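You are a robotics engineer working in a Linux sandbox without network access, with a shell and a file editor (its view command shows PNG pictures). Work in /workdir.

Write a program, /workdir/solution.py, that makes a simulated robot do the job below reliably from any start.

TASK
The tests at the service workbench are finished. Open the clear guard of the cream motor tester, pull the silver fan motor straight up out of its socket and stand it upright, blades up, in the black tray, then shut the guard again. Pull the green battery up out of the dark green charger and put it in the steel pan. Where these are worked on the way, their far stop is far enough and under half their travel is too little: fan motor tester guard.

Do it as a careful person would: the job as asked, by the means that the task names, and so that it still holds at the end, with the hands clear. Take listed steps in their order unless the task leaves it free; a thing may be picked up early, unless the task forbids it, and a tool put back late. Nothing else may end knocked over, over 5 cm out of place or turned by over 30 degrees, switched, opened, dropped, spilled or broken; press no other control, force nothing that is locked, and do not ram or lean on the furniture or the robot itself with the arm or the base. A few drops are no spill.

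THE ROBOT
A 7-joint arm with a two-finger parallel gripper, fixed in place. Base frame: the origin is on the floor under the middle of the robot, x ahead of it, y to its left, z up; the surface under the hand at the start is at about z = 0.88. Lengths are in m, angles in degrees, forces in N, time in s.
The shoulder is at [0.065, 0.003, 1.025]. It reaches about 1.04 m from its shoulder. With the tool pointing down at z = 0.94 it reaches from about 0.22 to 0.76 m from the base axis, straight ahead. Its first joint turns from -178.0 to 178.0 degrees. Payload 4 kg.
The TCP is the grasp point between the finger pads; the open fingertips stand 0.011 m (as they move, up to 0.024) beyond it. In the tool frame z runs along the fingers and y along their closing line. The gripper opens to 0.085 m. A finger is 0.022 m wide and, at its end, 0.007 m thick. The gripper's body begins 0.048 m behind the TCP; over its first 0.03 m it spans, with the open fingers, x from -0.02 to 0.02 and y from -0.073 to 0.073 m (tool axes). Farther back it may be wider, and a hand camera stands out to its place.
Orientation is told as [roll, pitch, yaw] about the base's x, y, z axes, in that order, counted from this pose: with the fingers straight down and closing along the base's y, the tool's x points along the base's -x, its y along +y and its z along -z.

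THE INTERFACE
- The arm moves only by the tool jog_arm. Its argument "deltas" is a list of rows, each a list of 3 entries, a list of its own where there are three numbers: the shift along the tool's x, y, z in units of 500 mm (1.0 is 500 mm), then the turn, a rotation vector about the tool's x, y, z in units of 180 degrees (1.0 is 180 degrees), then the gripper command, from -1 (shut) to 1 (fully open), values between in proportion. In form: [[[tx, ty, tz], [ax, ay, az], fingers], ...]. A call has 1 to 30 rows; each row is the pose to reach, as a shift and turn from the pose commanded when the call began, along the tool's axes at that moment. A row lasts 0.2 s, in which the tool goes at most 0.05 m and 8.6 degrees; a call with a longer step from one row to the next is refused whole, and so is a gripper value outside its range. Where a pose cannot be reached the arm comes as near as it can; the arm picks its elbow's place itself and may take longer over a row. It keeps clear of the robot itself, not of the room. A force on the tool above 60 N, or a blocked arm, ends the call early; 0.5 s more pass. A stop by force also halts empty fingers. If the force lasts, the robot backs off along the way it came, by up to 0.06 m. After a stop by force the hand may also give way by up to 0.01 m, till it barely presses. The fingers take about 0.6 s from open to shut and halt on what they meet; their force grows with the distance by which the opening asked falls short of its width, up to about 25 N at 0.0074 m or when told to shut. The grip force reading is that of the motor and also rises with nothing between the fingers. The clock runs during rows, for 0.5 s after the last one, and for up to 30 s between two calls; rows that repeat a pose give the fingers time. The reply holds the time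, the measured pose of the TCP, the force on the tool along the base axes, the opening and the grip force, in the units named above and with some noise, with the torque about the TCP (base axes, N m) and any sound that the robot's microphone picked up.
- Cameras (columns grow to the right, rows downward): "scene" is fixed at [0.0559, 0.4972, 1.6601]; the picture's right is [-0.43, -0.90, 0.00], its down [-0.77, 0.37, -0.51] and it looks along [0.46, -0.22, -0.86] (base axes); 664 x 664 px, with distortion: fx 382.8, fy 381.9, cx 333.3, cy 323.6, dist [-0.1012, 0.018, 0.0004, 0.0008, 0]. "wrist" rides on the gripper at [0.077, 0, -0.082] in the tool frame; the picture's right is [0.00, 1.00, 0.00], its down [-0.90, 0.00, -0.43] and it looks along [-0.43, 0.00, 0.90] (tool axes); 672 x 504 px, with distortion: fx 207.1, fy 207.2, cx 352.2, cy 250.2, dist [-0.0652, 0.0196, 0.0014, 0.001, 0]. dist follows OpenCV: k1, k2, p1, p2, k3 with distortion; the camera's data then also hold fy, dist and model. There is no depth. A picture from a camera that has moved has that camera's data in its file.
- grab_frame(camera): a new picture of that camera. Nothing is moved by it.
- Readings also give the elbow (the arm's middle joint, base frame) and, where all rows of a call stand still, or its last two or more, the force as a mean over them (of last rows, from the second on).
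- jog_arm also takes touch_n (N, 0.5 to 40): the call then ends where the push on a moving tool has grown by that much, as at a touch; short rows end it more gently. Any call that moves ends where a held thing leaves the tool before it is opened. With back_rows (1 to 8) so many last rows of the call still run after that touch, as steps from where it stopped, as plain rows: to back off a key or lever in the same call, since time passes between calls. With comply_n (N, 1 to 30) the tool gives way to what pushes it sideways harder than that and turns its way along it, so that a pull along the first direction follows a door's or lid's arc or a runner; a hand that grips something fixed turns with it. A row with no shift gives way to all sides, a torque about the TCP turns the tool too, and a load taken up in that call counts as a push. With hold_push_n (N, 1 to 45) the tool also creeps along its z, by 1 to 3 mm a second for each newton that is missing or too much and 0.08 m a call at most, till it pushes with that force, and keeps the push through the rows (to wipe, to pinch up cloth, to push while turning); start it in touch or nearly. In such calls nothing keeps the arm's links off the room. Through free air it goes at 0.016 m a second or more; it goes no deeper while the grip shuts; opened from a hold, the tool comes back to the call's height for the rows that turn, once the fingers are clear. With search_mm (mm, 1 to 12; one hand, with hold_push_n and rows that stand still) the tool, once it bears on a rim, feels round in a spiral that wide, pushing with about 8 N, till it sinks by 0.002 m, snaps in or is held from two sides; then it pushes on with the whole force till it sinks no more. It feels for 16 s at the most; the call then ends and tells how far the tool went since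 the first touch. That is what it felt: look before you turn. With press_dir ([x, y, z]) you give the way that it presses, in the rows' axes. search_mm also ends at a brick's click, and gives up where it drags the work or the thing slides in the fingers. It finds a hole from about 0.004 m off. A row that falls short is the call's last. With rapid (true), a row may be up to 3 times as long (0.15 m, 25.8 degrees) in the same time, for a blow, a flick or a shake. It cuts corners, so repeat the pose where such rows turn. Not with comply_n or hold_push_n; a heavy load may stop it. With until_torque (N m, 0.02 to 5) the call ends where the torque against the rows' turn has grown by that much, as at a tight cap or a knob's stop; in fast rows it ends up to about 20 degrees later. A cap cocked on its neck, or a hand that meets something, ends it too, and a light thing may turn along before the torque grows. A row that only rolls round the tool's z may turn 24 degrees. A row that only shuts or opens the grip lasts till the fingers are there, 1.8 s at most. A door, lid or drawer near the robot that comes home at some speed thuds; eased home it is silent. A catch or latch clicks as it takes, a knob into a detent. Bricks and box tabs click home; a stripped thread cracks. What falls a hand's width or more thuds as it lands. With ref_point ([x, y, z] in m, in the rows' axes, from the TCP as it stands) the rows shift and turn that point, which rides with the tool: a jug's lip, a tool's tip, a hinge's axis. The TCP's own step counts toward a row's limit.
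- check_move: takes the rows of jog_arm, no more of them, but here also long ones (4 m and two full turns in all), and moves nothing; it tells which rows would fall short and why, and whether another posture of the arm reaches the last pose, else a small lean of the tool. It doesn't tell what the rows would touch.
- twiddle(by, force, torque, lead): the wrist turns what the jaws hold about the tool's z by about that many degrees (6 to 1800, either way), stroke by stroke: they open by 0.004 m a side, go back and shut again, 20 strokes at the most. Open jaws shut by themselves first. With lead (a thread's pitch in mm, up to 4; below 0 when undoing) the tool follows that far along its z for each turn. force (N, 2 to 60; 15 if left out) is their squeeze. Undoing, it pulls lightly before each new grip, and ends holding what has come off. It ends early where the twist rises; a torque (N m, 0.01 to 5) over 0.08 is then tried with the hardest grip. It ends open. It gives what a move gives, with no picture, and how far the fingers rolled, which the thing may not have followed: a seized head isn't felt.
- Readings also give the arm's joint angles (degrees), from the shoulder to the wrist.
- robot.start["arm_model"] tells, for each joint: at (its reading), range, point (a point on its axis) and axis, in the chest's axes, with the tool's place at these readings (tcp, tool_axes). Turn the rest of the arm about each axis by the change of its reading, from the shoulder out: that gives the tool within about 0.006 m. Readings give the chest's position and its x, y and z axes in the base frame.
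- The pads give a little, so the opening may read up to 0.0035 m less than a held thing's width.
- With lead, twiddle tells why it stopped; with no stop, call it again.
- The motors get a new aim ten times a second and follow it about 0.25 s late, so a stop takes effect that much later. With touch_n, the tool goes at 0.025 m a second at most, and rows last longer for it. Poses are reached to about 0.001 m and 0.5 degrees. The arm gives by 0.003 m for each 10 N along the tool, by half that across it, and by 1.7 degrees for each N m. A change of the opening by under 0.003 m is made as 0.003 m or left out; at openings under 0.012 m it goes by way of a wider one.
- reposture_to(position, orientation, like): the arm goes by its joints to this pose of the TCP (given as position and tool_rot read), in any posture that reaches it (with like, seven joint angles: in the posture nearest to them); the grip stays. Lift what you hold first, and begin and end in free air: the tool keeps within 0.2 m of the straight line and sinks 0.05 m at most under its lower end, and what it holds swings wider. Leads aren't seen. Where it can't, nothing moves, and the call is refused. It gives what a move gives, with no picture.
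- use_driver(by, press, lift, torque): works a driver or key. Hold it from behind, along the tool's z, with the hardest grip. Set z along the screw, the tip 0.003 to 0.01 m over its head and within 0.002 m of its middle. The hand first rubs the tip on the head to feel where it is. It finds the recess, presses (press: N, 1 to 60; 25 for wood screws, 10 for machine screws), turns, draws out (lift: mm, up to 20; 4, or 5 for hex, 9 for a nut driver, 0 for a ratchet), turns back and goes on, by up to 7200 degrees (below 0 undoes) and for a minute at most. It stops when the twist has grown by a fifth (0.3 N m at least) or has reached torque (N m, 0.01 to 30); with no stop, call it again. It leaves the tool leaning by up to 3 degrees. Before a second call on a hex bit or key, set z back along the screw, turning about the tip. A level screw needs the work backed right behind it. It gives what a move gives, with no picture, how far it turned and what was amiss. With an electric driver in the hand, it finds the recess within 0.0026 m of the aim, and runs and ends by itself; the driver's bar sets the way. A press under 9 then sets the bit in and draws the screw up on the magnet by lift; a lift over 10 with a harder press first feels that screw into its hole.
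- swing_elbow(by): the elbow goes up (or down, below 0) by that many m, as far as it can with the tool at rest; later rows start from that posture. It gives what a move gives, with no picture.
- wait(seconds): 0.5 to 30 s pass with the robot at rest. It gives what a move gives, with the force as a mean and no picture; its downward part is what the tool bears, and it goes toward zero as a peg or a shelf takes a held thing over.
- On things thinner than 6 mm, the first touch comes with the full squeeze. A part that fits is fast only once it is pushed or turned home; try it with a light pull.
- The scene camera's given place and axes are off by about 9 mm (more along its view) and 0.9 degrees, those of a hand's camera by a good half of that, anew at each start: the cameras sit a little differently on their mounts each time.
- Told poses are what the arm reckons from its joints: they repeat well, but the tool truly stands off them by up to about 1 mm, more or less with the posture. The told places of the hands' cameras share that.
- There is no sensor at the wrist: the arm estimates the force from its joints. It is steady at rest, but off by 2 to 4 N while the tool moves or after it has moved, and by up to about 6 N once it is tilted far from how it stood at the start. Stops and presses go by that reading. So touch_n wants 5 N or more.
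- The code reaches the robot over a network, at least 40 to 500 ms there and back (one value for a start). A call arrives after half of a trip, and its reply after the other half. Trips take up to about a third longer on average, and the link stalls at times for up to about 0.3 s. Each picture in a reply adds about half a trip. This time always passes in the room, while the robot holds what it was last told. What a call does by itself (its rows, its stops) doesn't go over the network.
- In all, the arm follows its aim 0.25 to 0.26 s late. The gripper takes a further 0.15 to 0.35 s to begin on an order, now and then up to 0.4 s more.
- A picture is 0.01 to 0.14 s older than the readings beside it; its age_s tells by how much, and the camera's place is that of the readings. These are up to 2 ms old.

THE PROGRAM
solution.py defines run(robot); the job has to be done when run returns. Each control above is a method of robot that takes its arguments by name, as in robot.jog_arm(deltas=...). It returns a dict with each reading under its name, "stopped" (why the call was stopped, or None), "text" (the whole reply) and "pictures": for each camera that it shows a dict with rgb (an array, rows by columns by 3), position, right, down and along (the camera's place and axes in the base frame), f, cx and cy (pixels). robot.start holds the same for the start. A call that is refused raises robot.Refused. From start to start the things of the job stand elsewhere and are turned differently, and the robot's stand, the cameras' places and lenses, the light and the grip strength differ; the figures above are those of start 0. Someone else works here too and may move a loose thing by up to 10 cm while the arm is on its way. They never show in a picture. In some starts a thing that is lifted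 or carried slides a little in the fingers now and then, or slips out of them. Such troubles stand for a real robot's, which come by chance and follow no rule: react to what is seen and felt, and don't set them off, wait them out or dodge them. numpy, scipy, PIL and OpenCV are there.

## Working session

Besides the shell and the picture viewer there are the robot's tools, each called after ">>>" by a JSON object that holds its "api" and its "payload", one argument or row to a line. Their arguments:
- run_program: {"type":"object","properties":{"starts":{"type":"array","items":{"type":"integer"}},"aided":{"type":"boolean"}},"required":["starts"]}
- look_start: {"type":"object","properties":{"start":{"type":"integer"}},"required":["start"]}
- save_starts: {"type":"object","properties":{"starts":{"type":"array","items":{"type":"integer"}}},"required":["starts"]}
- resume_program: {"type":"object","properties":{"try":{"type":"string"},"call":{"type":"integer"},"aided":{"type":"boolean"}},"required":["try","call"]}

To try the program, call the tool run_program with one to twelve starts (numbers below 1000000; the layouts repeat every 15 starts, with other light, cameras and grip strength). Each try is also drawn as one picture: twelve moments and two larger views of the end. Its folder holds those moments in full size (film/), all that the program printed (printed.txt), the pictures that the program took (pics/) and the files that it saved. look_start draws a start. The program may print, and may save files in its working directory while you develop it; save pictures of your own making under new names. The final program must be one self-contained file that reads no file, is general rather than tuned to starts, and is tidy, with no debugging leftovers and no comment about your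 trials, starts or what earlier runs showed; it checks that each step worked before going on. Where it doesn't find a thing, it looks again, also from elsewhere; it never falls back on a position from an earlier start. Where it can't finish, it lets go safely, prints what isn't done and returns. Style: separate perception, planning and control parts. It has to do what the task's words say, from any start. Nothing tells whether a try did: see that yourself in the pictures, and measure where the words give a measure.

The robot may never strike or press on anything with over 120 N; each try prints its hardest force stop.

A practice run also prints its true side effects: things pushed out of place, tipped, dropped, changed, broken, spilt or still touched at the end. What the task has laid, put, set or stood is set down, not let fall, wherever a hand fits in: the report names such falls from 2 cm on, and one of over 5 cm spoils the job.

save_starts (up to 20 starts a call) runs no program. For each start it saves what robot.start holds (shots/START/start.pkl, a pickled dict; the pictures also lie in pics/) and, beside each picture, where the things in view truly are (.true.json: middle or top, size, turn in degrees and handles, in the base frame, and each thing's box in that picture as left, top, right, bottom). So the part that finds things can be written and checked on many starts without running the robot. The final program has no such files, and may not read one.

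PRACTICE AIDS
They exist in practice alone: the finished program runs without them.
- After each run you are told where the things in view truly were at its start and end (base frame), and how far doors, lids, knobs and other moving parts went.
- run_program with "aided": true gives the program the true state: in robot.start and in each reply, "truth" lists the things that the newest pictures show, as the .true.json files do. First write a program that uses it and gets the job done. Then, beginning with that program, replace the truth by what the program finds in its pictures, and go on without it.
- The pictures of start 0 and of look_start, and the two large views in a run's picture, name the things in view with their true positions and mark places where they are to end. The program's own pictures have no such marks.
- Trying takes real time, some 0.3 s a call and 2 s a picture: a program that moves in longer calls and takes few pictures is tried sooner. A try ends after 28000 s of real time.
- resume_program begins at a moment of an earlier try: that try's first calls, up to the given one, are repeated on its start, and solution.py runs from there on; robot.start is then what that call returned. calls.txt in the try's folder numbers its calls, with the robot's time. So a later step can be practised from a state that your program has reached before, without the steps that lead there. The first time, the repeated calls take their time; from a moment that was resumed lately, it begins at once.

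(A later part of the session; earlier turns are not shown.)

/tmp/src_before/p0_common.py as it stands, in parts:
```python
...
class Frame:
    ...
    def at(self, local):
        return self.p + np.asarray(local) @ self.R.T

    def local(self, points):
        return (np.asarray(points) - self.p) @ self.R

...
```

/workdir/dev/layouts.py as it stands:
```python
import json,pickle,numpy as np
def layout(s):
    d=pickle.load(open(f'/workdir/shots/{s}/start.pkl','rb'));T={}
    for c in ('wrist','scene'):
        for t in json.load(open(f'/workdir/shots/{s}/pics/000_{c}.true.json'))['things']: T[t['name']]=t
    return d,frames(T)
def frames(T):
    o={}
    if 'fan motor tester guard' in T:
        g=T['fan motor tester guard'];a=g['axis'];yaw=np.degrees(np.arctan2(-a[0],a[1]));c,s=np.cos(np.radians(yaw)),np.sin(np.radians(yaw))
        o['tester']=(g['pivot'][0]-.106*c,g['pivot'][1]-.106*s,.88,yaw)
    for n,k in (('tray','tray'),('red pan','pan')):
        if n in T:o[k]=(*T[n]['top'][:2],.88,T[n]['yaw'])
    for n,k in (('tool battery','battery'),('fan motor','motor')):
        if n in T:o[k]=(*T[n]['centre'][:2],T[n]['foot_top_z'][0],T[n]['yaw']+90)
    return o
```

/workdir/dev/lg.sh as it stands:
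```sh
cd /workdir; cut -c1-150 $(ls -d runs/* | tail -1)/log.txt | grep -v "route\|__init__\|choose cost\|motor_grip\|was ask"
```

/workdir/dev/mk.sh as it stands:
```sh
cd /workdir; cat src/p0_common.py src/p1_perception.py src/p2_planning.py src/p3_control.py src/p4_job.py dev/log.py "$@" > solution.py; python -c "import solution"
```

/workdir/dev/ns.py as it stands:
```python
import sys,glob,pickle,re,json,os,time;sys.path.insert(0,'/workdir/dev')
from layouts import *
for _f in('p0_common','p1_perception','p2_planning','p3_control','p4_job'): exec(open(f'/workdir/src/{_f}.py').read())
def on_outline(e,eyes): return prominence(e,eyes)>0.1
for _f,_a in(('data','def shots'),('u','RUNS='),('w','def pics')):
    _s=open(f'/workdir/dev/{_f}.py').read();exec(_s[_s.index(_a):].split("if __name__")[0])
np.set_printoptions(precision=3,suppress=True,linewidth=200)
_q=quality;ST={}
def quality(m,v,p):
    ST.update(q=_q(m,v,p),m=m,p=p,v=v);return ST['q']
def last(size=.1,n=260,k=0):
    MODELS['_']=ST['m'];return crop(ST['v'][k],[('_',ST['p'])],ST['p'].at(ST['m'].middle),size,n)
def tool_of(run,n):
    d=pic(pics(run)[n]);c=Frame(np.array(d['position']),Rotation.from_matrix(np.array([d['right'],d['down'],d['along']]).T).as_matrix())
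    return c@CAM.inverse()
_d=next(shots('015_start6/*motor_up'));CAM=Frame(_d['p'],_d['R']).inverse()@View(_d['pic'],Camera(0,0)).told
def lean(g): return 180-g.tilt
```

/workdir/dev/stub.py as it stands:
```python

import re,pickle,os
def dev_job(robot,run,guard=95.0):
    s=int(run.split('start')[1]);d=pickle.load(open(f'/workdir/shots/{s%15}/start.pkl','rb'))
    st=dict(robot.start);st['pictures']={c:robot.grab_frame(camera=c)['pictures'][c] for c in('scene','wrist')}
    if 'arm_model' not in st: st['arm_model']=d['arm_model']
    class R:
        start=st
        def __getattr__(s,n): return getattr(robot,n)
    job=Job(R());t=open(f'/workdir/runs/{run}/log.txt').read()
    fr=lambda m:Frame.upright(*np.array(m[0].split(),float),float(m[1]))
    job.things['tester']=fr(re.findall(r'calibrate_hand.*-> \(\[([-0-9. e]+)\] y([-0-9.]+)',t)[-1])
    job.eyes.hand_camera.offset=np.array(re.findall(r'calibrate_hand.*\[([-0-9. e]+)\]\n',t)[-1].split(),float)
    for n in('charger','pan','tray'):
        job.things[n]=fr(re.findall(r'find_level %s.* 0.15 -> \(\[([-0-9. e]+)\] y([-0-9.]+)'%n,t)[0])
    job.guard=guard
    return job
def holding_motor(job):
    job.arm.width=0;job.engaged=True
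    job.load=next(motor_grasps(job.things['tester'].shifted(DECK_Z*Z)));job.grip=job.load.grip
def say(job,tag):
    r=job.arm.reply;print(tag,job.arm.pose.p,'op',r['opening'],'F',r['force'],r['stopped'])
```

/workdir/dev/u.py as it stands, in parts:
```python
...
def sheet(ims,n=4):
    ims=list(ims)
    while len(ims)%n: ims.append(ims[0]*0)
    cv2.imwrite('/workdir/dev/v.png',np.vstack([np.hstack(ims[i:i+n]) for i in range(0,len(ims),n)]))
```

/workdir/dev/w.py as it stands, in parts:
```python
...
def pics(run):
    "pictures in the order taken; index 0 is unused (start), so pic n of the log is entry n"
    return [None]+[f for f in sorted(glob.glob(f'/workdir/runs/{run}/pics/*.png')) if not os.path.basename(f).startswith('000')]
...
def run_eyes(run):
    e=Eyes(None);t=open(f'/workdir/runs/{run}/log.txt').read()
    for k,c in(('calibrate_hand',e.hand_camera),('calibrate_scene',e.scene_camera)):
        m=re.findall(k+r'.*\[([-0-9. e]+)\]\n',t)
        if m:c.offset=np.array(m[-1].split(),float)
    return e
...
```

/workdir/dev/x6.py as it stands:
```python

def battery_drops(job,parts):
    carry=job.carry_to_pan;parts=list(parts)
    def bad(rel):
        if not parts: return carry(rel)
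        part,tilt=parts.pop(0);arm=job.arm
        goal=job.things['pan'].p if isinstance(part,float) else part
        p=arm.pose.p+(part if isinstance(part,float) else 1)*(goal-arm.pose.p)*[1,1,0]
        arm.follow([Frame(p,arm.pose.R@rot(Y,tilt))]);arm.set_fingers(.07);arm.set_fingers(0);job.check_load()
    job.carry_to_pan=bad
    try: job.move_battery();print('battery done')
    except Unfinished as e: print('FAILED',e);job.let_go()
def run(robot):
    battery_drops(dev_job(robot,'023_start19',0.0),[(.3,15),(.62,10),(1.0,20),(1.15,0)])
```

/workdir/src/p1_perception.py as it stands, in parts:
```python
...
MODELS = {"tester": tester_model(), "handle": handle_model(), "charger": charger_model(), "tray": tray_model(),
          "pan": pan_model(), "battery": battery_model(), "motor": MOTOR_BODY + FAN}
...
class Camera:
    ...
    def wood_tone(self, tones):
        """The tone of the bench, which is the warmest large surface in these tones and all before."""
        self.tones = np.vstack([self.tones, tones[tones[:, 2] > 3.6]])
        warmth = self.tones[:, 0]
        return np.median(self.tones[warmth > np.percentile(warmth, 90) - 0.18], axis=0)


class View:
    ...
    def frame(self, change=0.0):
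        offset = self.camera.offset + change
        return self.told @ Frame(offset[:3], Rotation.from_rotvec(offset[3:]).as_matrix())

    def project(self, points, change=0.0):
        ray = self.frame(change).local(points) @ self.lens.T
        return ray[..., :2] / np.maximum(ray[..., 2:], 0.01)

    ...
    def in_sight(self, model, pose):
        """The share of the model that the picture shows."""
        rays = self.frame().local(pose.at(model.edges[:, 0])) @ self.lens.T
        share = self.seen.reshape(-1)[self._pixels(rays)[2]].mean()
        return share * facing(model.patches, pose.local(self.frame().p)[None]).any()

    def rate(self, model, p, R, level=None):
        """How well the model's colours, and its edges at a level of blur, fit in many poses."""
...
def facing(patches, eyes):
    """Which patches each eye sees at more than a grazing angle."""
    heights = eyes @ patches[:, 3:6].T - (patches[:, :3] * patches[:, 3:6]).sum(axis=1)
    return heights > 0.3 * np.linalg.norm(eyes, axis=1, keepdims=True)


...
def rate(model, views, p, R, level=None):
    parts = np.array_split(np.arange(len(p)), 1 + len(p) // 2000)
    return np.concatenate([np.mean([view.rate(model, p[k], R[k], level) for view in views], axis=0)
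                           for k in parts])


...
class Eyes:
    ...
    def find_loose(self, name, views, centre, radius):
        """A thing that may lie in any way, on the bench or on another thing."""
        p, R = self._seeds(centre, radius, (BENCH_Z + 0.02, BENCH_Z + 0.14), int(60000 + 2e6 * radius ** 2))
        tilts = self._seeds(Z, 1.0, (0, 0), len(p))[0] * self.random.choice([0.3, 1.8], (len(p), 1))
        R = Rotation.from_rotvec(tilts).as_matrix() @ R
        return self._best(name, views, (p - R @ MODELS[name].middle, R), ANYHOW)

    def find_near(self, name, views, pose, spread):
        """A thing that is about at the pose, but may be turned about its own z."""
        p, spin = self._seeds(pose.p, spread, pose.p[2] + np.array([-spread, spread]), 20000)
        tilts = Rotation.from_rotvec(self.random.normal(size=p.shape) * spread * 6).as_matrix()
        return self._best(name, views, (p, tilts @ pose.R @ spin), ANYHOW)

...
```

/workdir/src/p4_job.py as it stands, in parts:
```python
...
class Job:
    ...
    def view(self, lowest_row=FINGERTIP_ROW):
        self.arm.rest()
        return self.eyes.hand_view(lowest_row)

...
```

```bash
cd /workdir; cat dev/x5.py dev/x4b.py; sh dev/mk.sh dev/stub.py dev/x6.py
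```

```text
def run(robot):
    from_holding(dev_job(robot,'022_start19'),dropper((0,0,.01)))

def dropper(shift,turn=0):
    def f(job):
        arm=job.arm
        arm.follow([arm.pose.shifted(.05*Z)]);p=arm.pose
        p=Frame(p.p+np.array([shift[0],shift[1],0]),rot(Z,turn)@p.R);arm.follow([p]);arm.follow([p.shifted((shift[2]-.05)*Z)])
        arm.set_fingers(FULL_OPENING);arm.set_fingers(0);job.check_load()
    return f
```

>>> {"api": "resume_program", "payload": {
  "try": "023_start19",
  "call": 87
}}

```text
start 19: the program ran to its end; ended at 671 s after 233 calls; force stops 0; side effects: battery was dropped, not set down; tool battery was let fall 9 cm into its place; picture: runs/037_start19/film.png
truly, at the start (base frame, m): fan motor tester guard middle [0.51, -0.47, 1.0], turned to -0.0 degrees (shut 0.0, open 95.0); fan motor middle [0.51, -0.475, 0.959], turned -180.0 degrees; tray top [0.36, -0.205, 0.884], turned 14.0 degrees; tool battery middle [0.155, -0.6, 0.94], turned -180.0 degrees; red pan top [0.088, -0.301, 0.884], turned -159.0 degrees; deli tray middle [0.36, -0.205, 0.9], turned 14.0 degrees; fan motor tester test key middle [0.47, -0.305, 0.934], slid to -0.0 (shut 0.0, open 0.003); fan motor tester power switch middle [0.41, -0.305, 0.936], turned to -7.0 degrees (shut -7.0, open 7.0)
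truly, at the end (base frame, m): fan motor tester guard middle [0.51, -0.47, 1.0], turned to -0.0 degrees (shut 0.0, open 95.0); fan motor middle [0.366, -0.216, 0.913], turned -171.0 degrees; tool battery middle [0.088, -0.331, 0.922], turned -176.0 degrees; battery charger power switch middle [0.005, -0.555, 0.921], turned to -7.0 degrees (shut -7.0, open 7.0); drip pan middle [0.088, -0.301, 0.907], turned -159.0 degrees; temperature logger middle [-0.15, -0.165, 0.891], turned -177.0 degrees; logger reader read key middle [-0.315, -0.385, 0.924], slid to -0.0 (shut 0.0, open 0.003); temperature logger middle [-0.21, -0.165, 0.891], turned -177.0 degrees; logger reader print key middle [-0.368, -0.385, 0.924], slid to -0.0 (shut 0.0, open 0.003); fan motor blades middle [0.366, -0.216, 0.95], turned to 4.5 degrees (shut 0.0, open 360.0); fan motor tester power switch middle [0.41, -0.305, 0.936], turned to -7.0 degrees (shut -7.0, open 7.0); temperature logger middle [-0.27, -0.165, 0.891], turned -175.0 degrees; deli tray middle [0.36, -0.203, 0.9], turned 14.0 degrees
truly, parts that move: fan motor tester guard turns from 0 (shut) to 95 (open) degrees: -0 at the start, -0 to -0 on the way, -0 at the end; fan motor tester test key slides from 0 (shut) to 3 (open) mm: -0 at the start, -0 to -0 on the way, -0 at the end; fan motor tester power switch turns from -7 (shut) to 7 (open) degrees: -7 at the start, -7 to -7 on the way, -7 at the end; fan motor blades turns from 0 (shut) to 360 (open) degrees: 4.5 at the start, 4.5 to 4.5 on the way, 4.5 at the end; flaring tool screw turns from 0 (shut) to 720 (open) degrees: 0 at the start, 0 to 0 on the way, 0 at the end; flaring tool clamp turns from 0 (shut) to 110 (open) degrees: -0 at the start, -0 to -0 on the way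, -0 at the end; flaring tool wing nut turns from 0 (shut) to 180 (open) degrees: 0 at the start, 0 to 0 on the way, 0 at the end; battery charger power switch turns from -7 (shut) to 7 (open) degrees: -7 at the start, -7 to -7 on the way, -7 at the end
Looking again, because it slipped out of the fingers.
Looking again, because it slipped out of the fingers.
Looking again, because the fingers did not close on it squarely.
Looking again, because it slipped out of the fingers.
Looking again, because the battery is not where it was seen.
battery done
```

```bash
cd /workdir; sh dev/lg.sh | grep -v "find_level pan"; cd dev; python - <<'E'
from ns import *
F=pics('037_start19');print(len(F),[os.path.basename(f) for f in F[1:5]])
E
python w.py 3 0.62 037_start19:-6,-5,-4,-3,-2,-1
```

```text
t181 find_level charger [1] [ 0.154 -0.6    0.88 ] 0.15 -> ([ 0.154 -0.6    0.88 ] y-90.2 t0.0) q0.64 pic1
t181 find_level battery [1] [ 0.104 -0.58   0.88 ] 0.1 0.9400000000000001 -> ([ 0.155 -0.6    0.94 ] y-90.0 t0.0) q0.93 pic1
t200 find_near battery [1] ([ 0.155 -0.6    0.94 ] y-90.0 t0.0) 0.01 -> ([ 0.158 -0.601  0.919] y-90.4 t18.8) q0.81 pic3
t210 take battery ([ 0.155 -0.6    0.94 ] y-90.0 t0.0) generator function -> None op 0.0479 tcp [ 0.155 -0.599  1.011]
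t221 let_go -> None op 0.0851 tcp [ 0.136 -0.463  1.169]
t238 find_loose battery [3] [ 0.135 -0.509  0.93 ] 0.15 -> ([ 0.135 -0.505  0.94 ] y-85.0 t10.0) q0.87 pic6
t267 find_loose battery [6] [ 0.135 -0.505  0.94 ] 0.02 -> ([ 0.134 -0.504  0.939] y-84.4 t2.1) q0.78 pic9
t267 seek battery [ 0.135 -0.509  1.01 ] -> [2] op 0.0851 tcp [ 0.135 -0.554  1.109]
t295 find_near battery [1] ([ 0.134 -0.504  0.939] y-84.4 t2.1) 0.01 -> ([ 0.137 -0.497  0.923] y-84.0 t19.9) q0.68 pic11
t305 take battery ([ 0.134 -0.504  0.939] y-84.4 t2.1) generator function -> None op 0.0479 tcp [ 0.134 -0.504  1.012]
t316 let_go -> None op 0.0851 tcp [ 0.104 -0.362  1.182]
t340 find_loose battery [3] [ 0.106 -0.378  0.93 ] 0.15 -> ([ 0.143 -0.454  0.914] y123.3 t90.5) q0.85 pic14
t364 find_loose battery [6] [ 0.143 -0.454  0.914] 0.02 -> ([ 0.143 -0.454  0.915] y-110.7 t89.0) q0.70 pic17
t364 seek battery [ 0.106 -0.378  1.013] -> [2] op 0.0851 tcp [ 0.221 -0.5    1.065]
t392 find_near battery [1] ([ 0.143 -0.454  0.915] y-110.7 t89.0) 0.01 -> ([ 0.142 -0.453  0.915] y44.5 t89.6) q0.85 pic19
t399 take RAISED the fingers did not close on it squarely
t406 let_go -> None op 0.0851 tcp [ 0.145 -0.451  1.109]
t424 find_loose battery [3] [ 0.143 -0.454  0.93 ] 0.15 -> ([ 0.221 -0.443  0.916] y168.6 t95.0) q0.84 pic22
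t448 find_loose battery [6] [ 0.221 -0.443  0.916] 0.02 -> ([ 0.213 -0.442  0.915] y34.1 t91.1) q0.70 pic25
t448 seek battery [ 0.143 -0.454  0.915] -> [2] op 0.0851 tcp [ 0.175 -0.522  1.067]
t448 battery_lies ([ 0.213 -0.442  0.915] y34.1 t91.1) [6] -> False op 0.0851 tcp [ 0.175 -0.522  1.067]
t484 find_near battery [1] ([ 0.213 -0.442  0.915] y34.1 t91.1) 0.01 -> ([ 0.21  -0.438  0.915] y-40.6 t85.0) q0.53 raw([ 0.21  -0.438  0.915] y-40.6 
t495 take battery ([ 0.213 -0.442  0.915] y34.1 t91.1) generator function -> None op 0.0479 tcp [ 0.214 -0.442  1.037]
t498   stop: None ['heard: thud'] [ 0.089 -0.301  1.038] op 0.0703 [-0.3, 0.6, 0.0]
t507 let_go -> None op 0.0851 tcp [ 0.085 -0.266  1.201]
t536 find_loose battery [3] [ 0.089 -0.301  0.93 ] 0.15 -> ([ 0.087 -0.331  0.919] y166.6 t89.5) q0.86 pic30
t574 find_loose battery [6] [ 0.087 -0.331  0.919] 0.02 -> ([ 0.088 -0.331  0.919] y-173.3 t90.0) q0.71 pic33
t574 seek battery [ 0.089 -0.301  1.037] -> [2] op 0.0851 tcp [ 0.024 -0.441  1.041]
t596 find_near battery [1] ([ 0.088 -0.331  0.919] y-173.3 t90.0) 0.01 -> None q0.15 raw([ 0.086 -0.328  0.895] y55.6 t96.1) pic35
t596 take RAISED the battery is not where it was seen
t603 let_go -> None op 0.0851 tcp [ 0.087 -0.331  1.195]
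t628 find_loose battery [3] [ 0.088 -0.331  0.93 ] 0.15 -> ([ 0.088 -0.329  0.916] y-138.9 t90.4) q0.88 pic38
t671 find_loose battery [6] [ 0.088 -0.329  0.916] 0.02 -> ([ 0.088 -0.331  0.92 ] y-0.5 t89.9) q0.71 pic41
t671 seek battery [ 0.088 -0.331  0.919] -> [2] op 0.0851 tcp [ 0.025 -0.439  1.038]
t671 battery_lies ([ 0.088 -0.331  0.92 ] y-0.5 t89.9) [6] -> True op 0.0851 tcp [ 0.025 -0.439  1.038]
45 ['114_wrist.png', '115_scene.png', '116_wrist.png', '123_wrist.png']
```

View /workdir/dev/v.png

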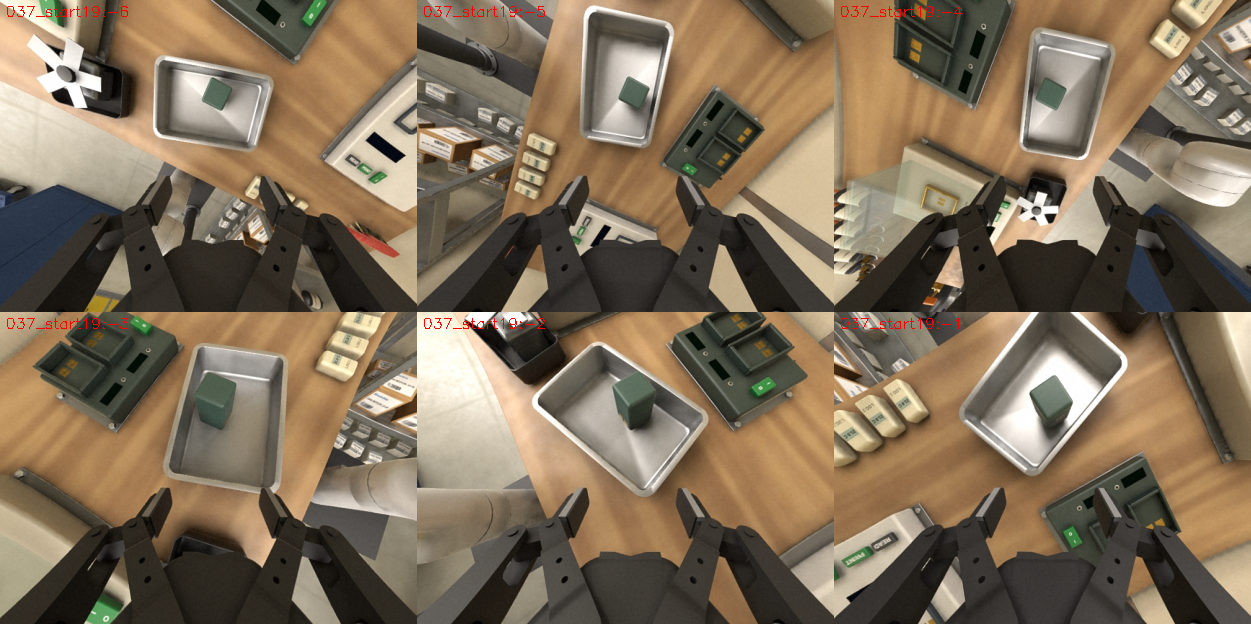

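```bash
cd /workdir/dev; python w.py 3 0.62 037_start19:6,30,38
```

```text
(no output)
```

View /workdir/dev/v.png

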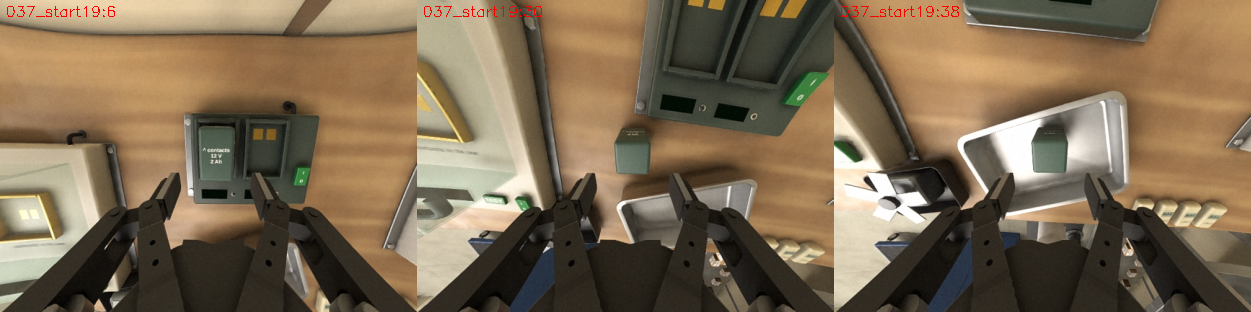

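```bash
cd /workdir/dev; cat > c16.py <<'E'
from ns import *
run='037_start19';e=run_eyes('023_start19')
for n in range(3,30): view(e,run,n)
V=[view(e,run,n) for n in range(31,37)];P=e.find_loose('battery',V,np.array([.088,-.331,.919]),.02);print(P.p,ST['q'],P.R)
m=MODELS['battery'];ims=[]
for n in(31,34,35,38):
    v=view(e,run,n);print(n,'q',quality(m,[v],P),'col',v.rate(m,P.p[None],P.R[None]),v.in_sight(m,P),v.told.p);ims.append(last(.08,300))
    red, green, blue = np.log(cv2.GaussianBlur(v.rgb, (0, 0), 1.0) + 8).transpose(2, 0, 1)
    w=e.hand_camera.wood_tone(np.empty((0,3),'f'));t=np.dstack([red-blue,green-(red+blue)/2,green])-w
    f=facing(m.patches,P.local(v.frame().p)[None])[0];u=np.int32(v.project(P.at(m.patches[f,:3]))+.5);print(np.percentile(t[u[:,1],u[:,0]],[25,50,75],axis=0).T.ravel())
for k in range(4):
    e.find_near('battery',[v],P,.01);print(ST['p'].p,ST['q']);ims.append(last(.08,300))
sheet(ims)
E
python c16.py
```

```text
[ 0.088 -0.331  0.919] 0.706973722687474 [[ 0.007 -0.997 -0.077]
 [ 0.001 -0.077  0.997]
 [-1.    -0.007  0.   ]]
31 q 0.8417704171604581 col [0.93] 1.0 [ 0.075 -0.276  1.229]
[-0.672 -0.67  -0.665  0.114  0.117  0.118 -0.107 -0.103 -0.083]
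34 q 0.8145223193698459 col [0.877] 1.0 [ 0.208 -0.262  1.115]
[-0.709 -0.625 -0.613  0.102  0.112  0.118 -0.475 -0.348 -0.27 ]
35 q 0.5010559293958876 col [0.475] 1.0 [-0.034 -0.261  1.115]
[-0.654 -0.598 -0.514  0.083  0.095  0.103 -0.882 -0.402 -0.073]
38 q 0.5062551895777384 col [0.429] 1.0 [ 0.093 -0.406  1.106]
[-0.66  -0.648 -0.641  0.06   0.066  0.087 -0.092 -0.036 -0.006]
[ 0.093 -0.315  0.911] 0.5543748537699381
[ 0.093 -0.311  0.906] 0.6643306612968445
[ 0.085 -0.332  0.904] 0.17703193851879664
[ 0.093 -0.317  0.913] 0.5621322360303667
```

View /workdir/dev/v.png

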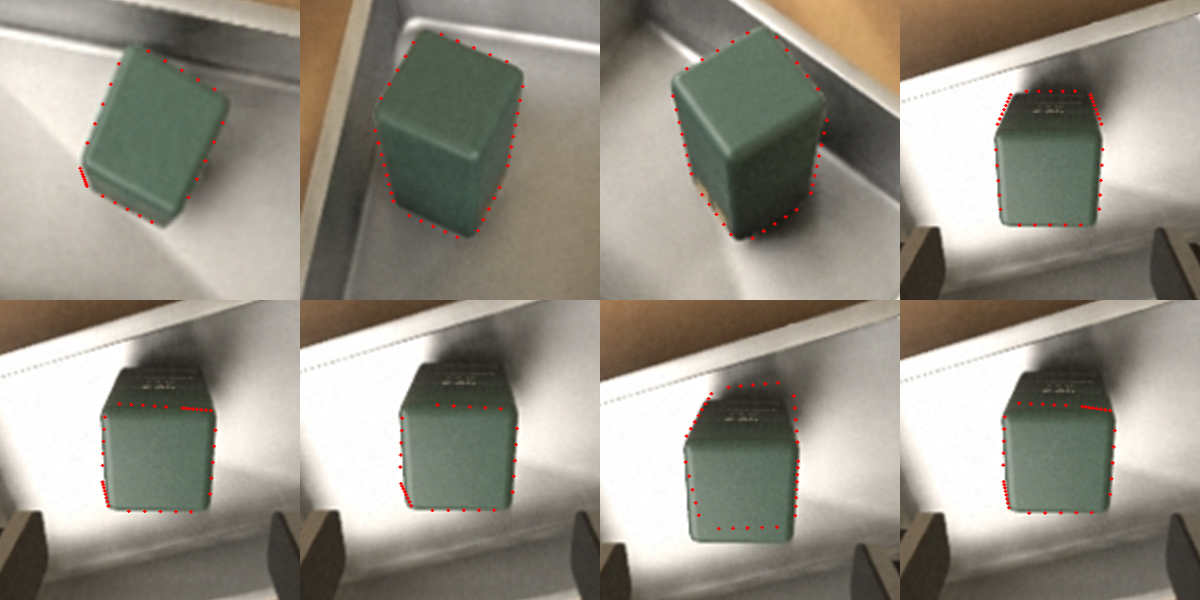

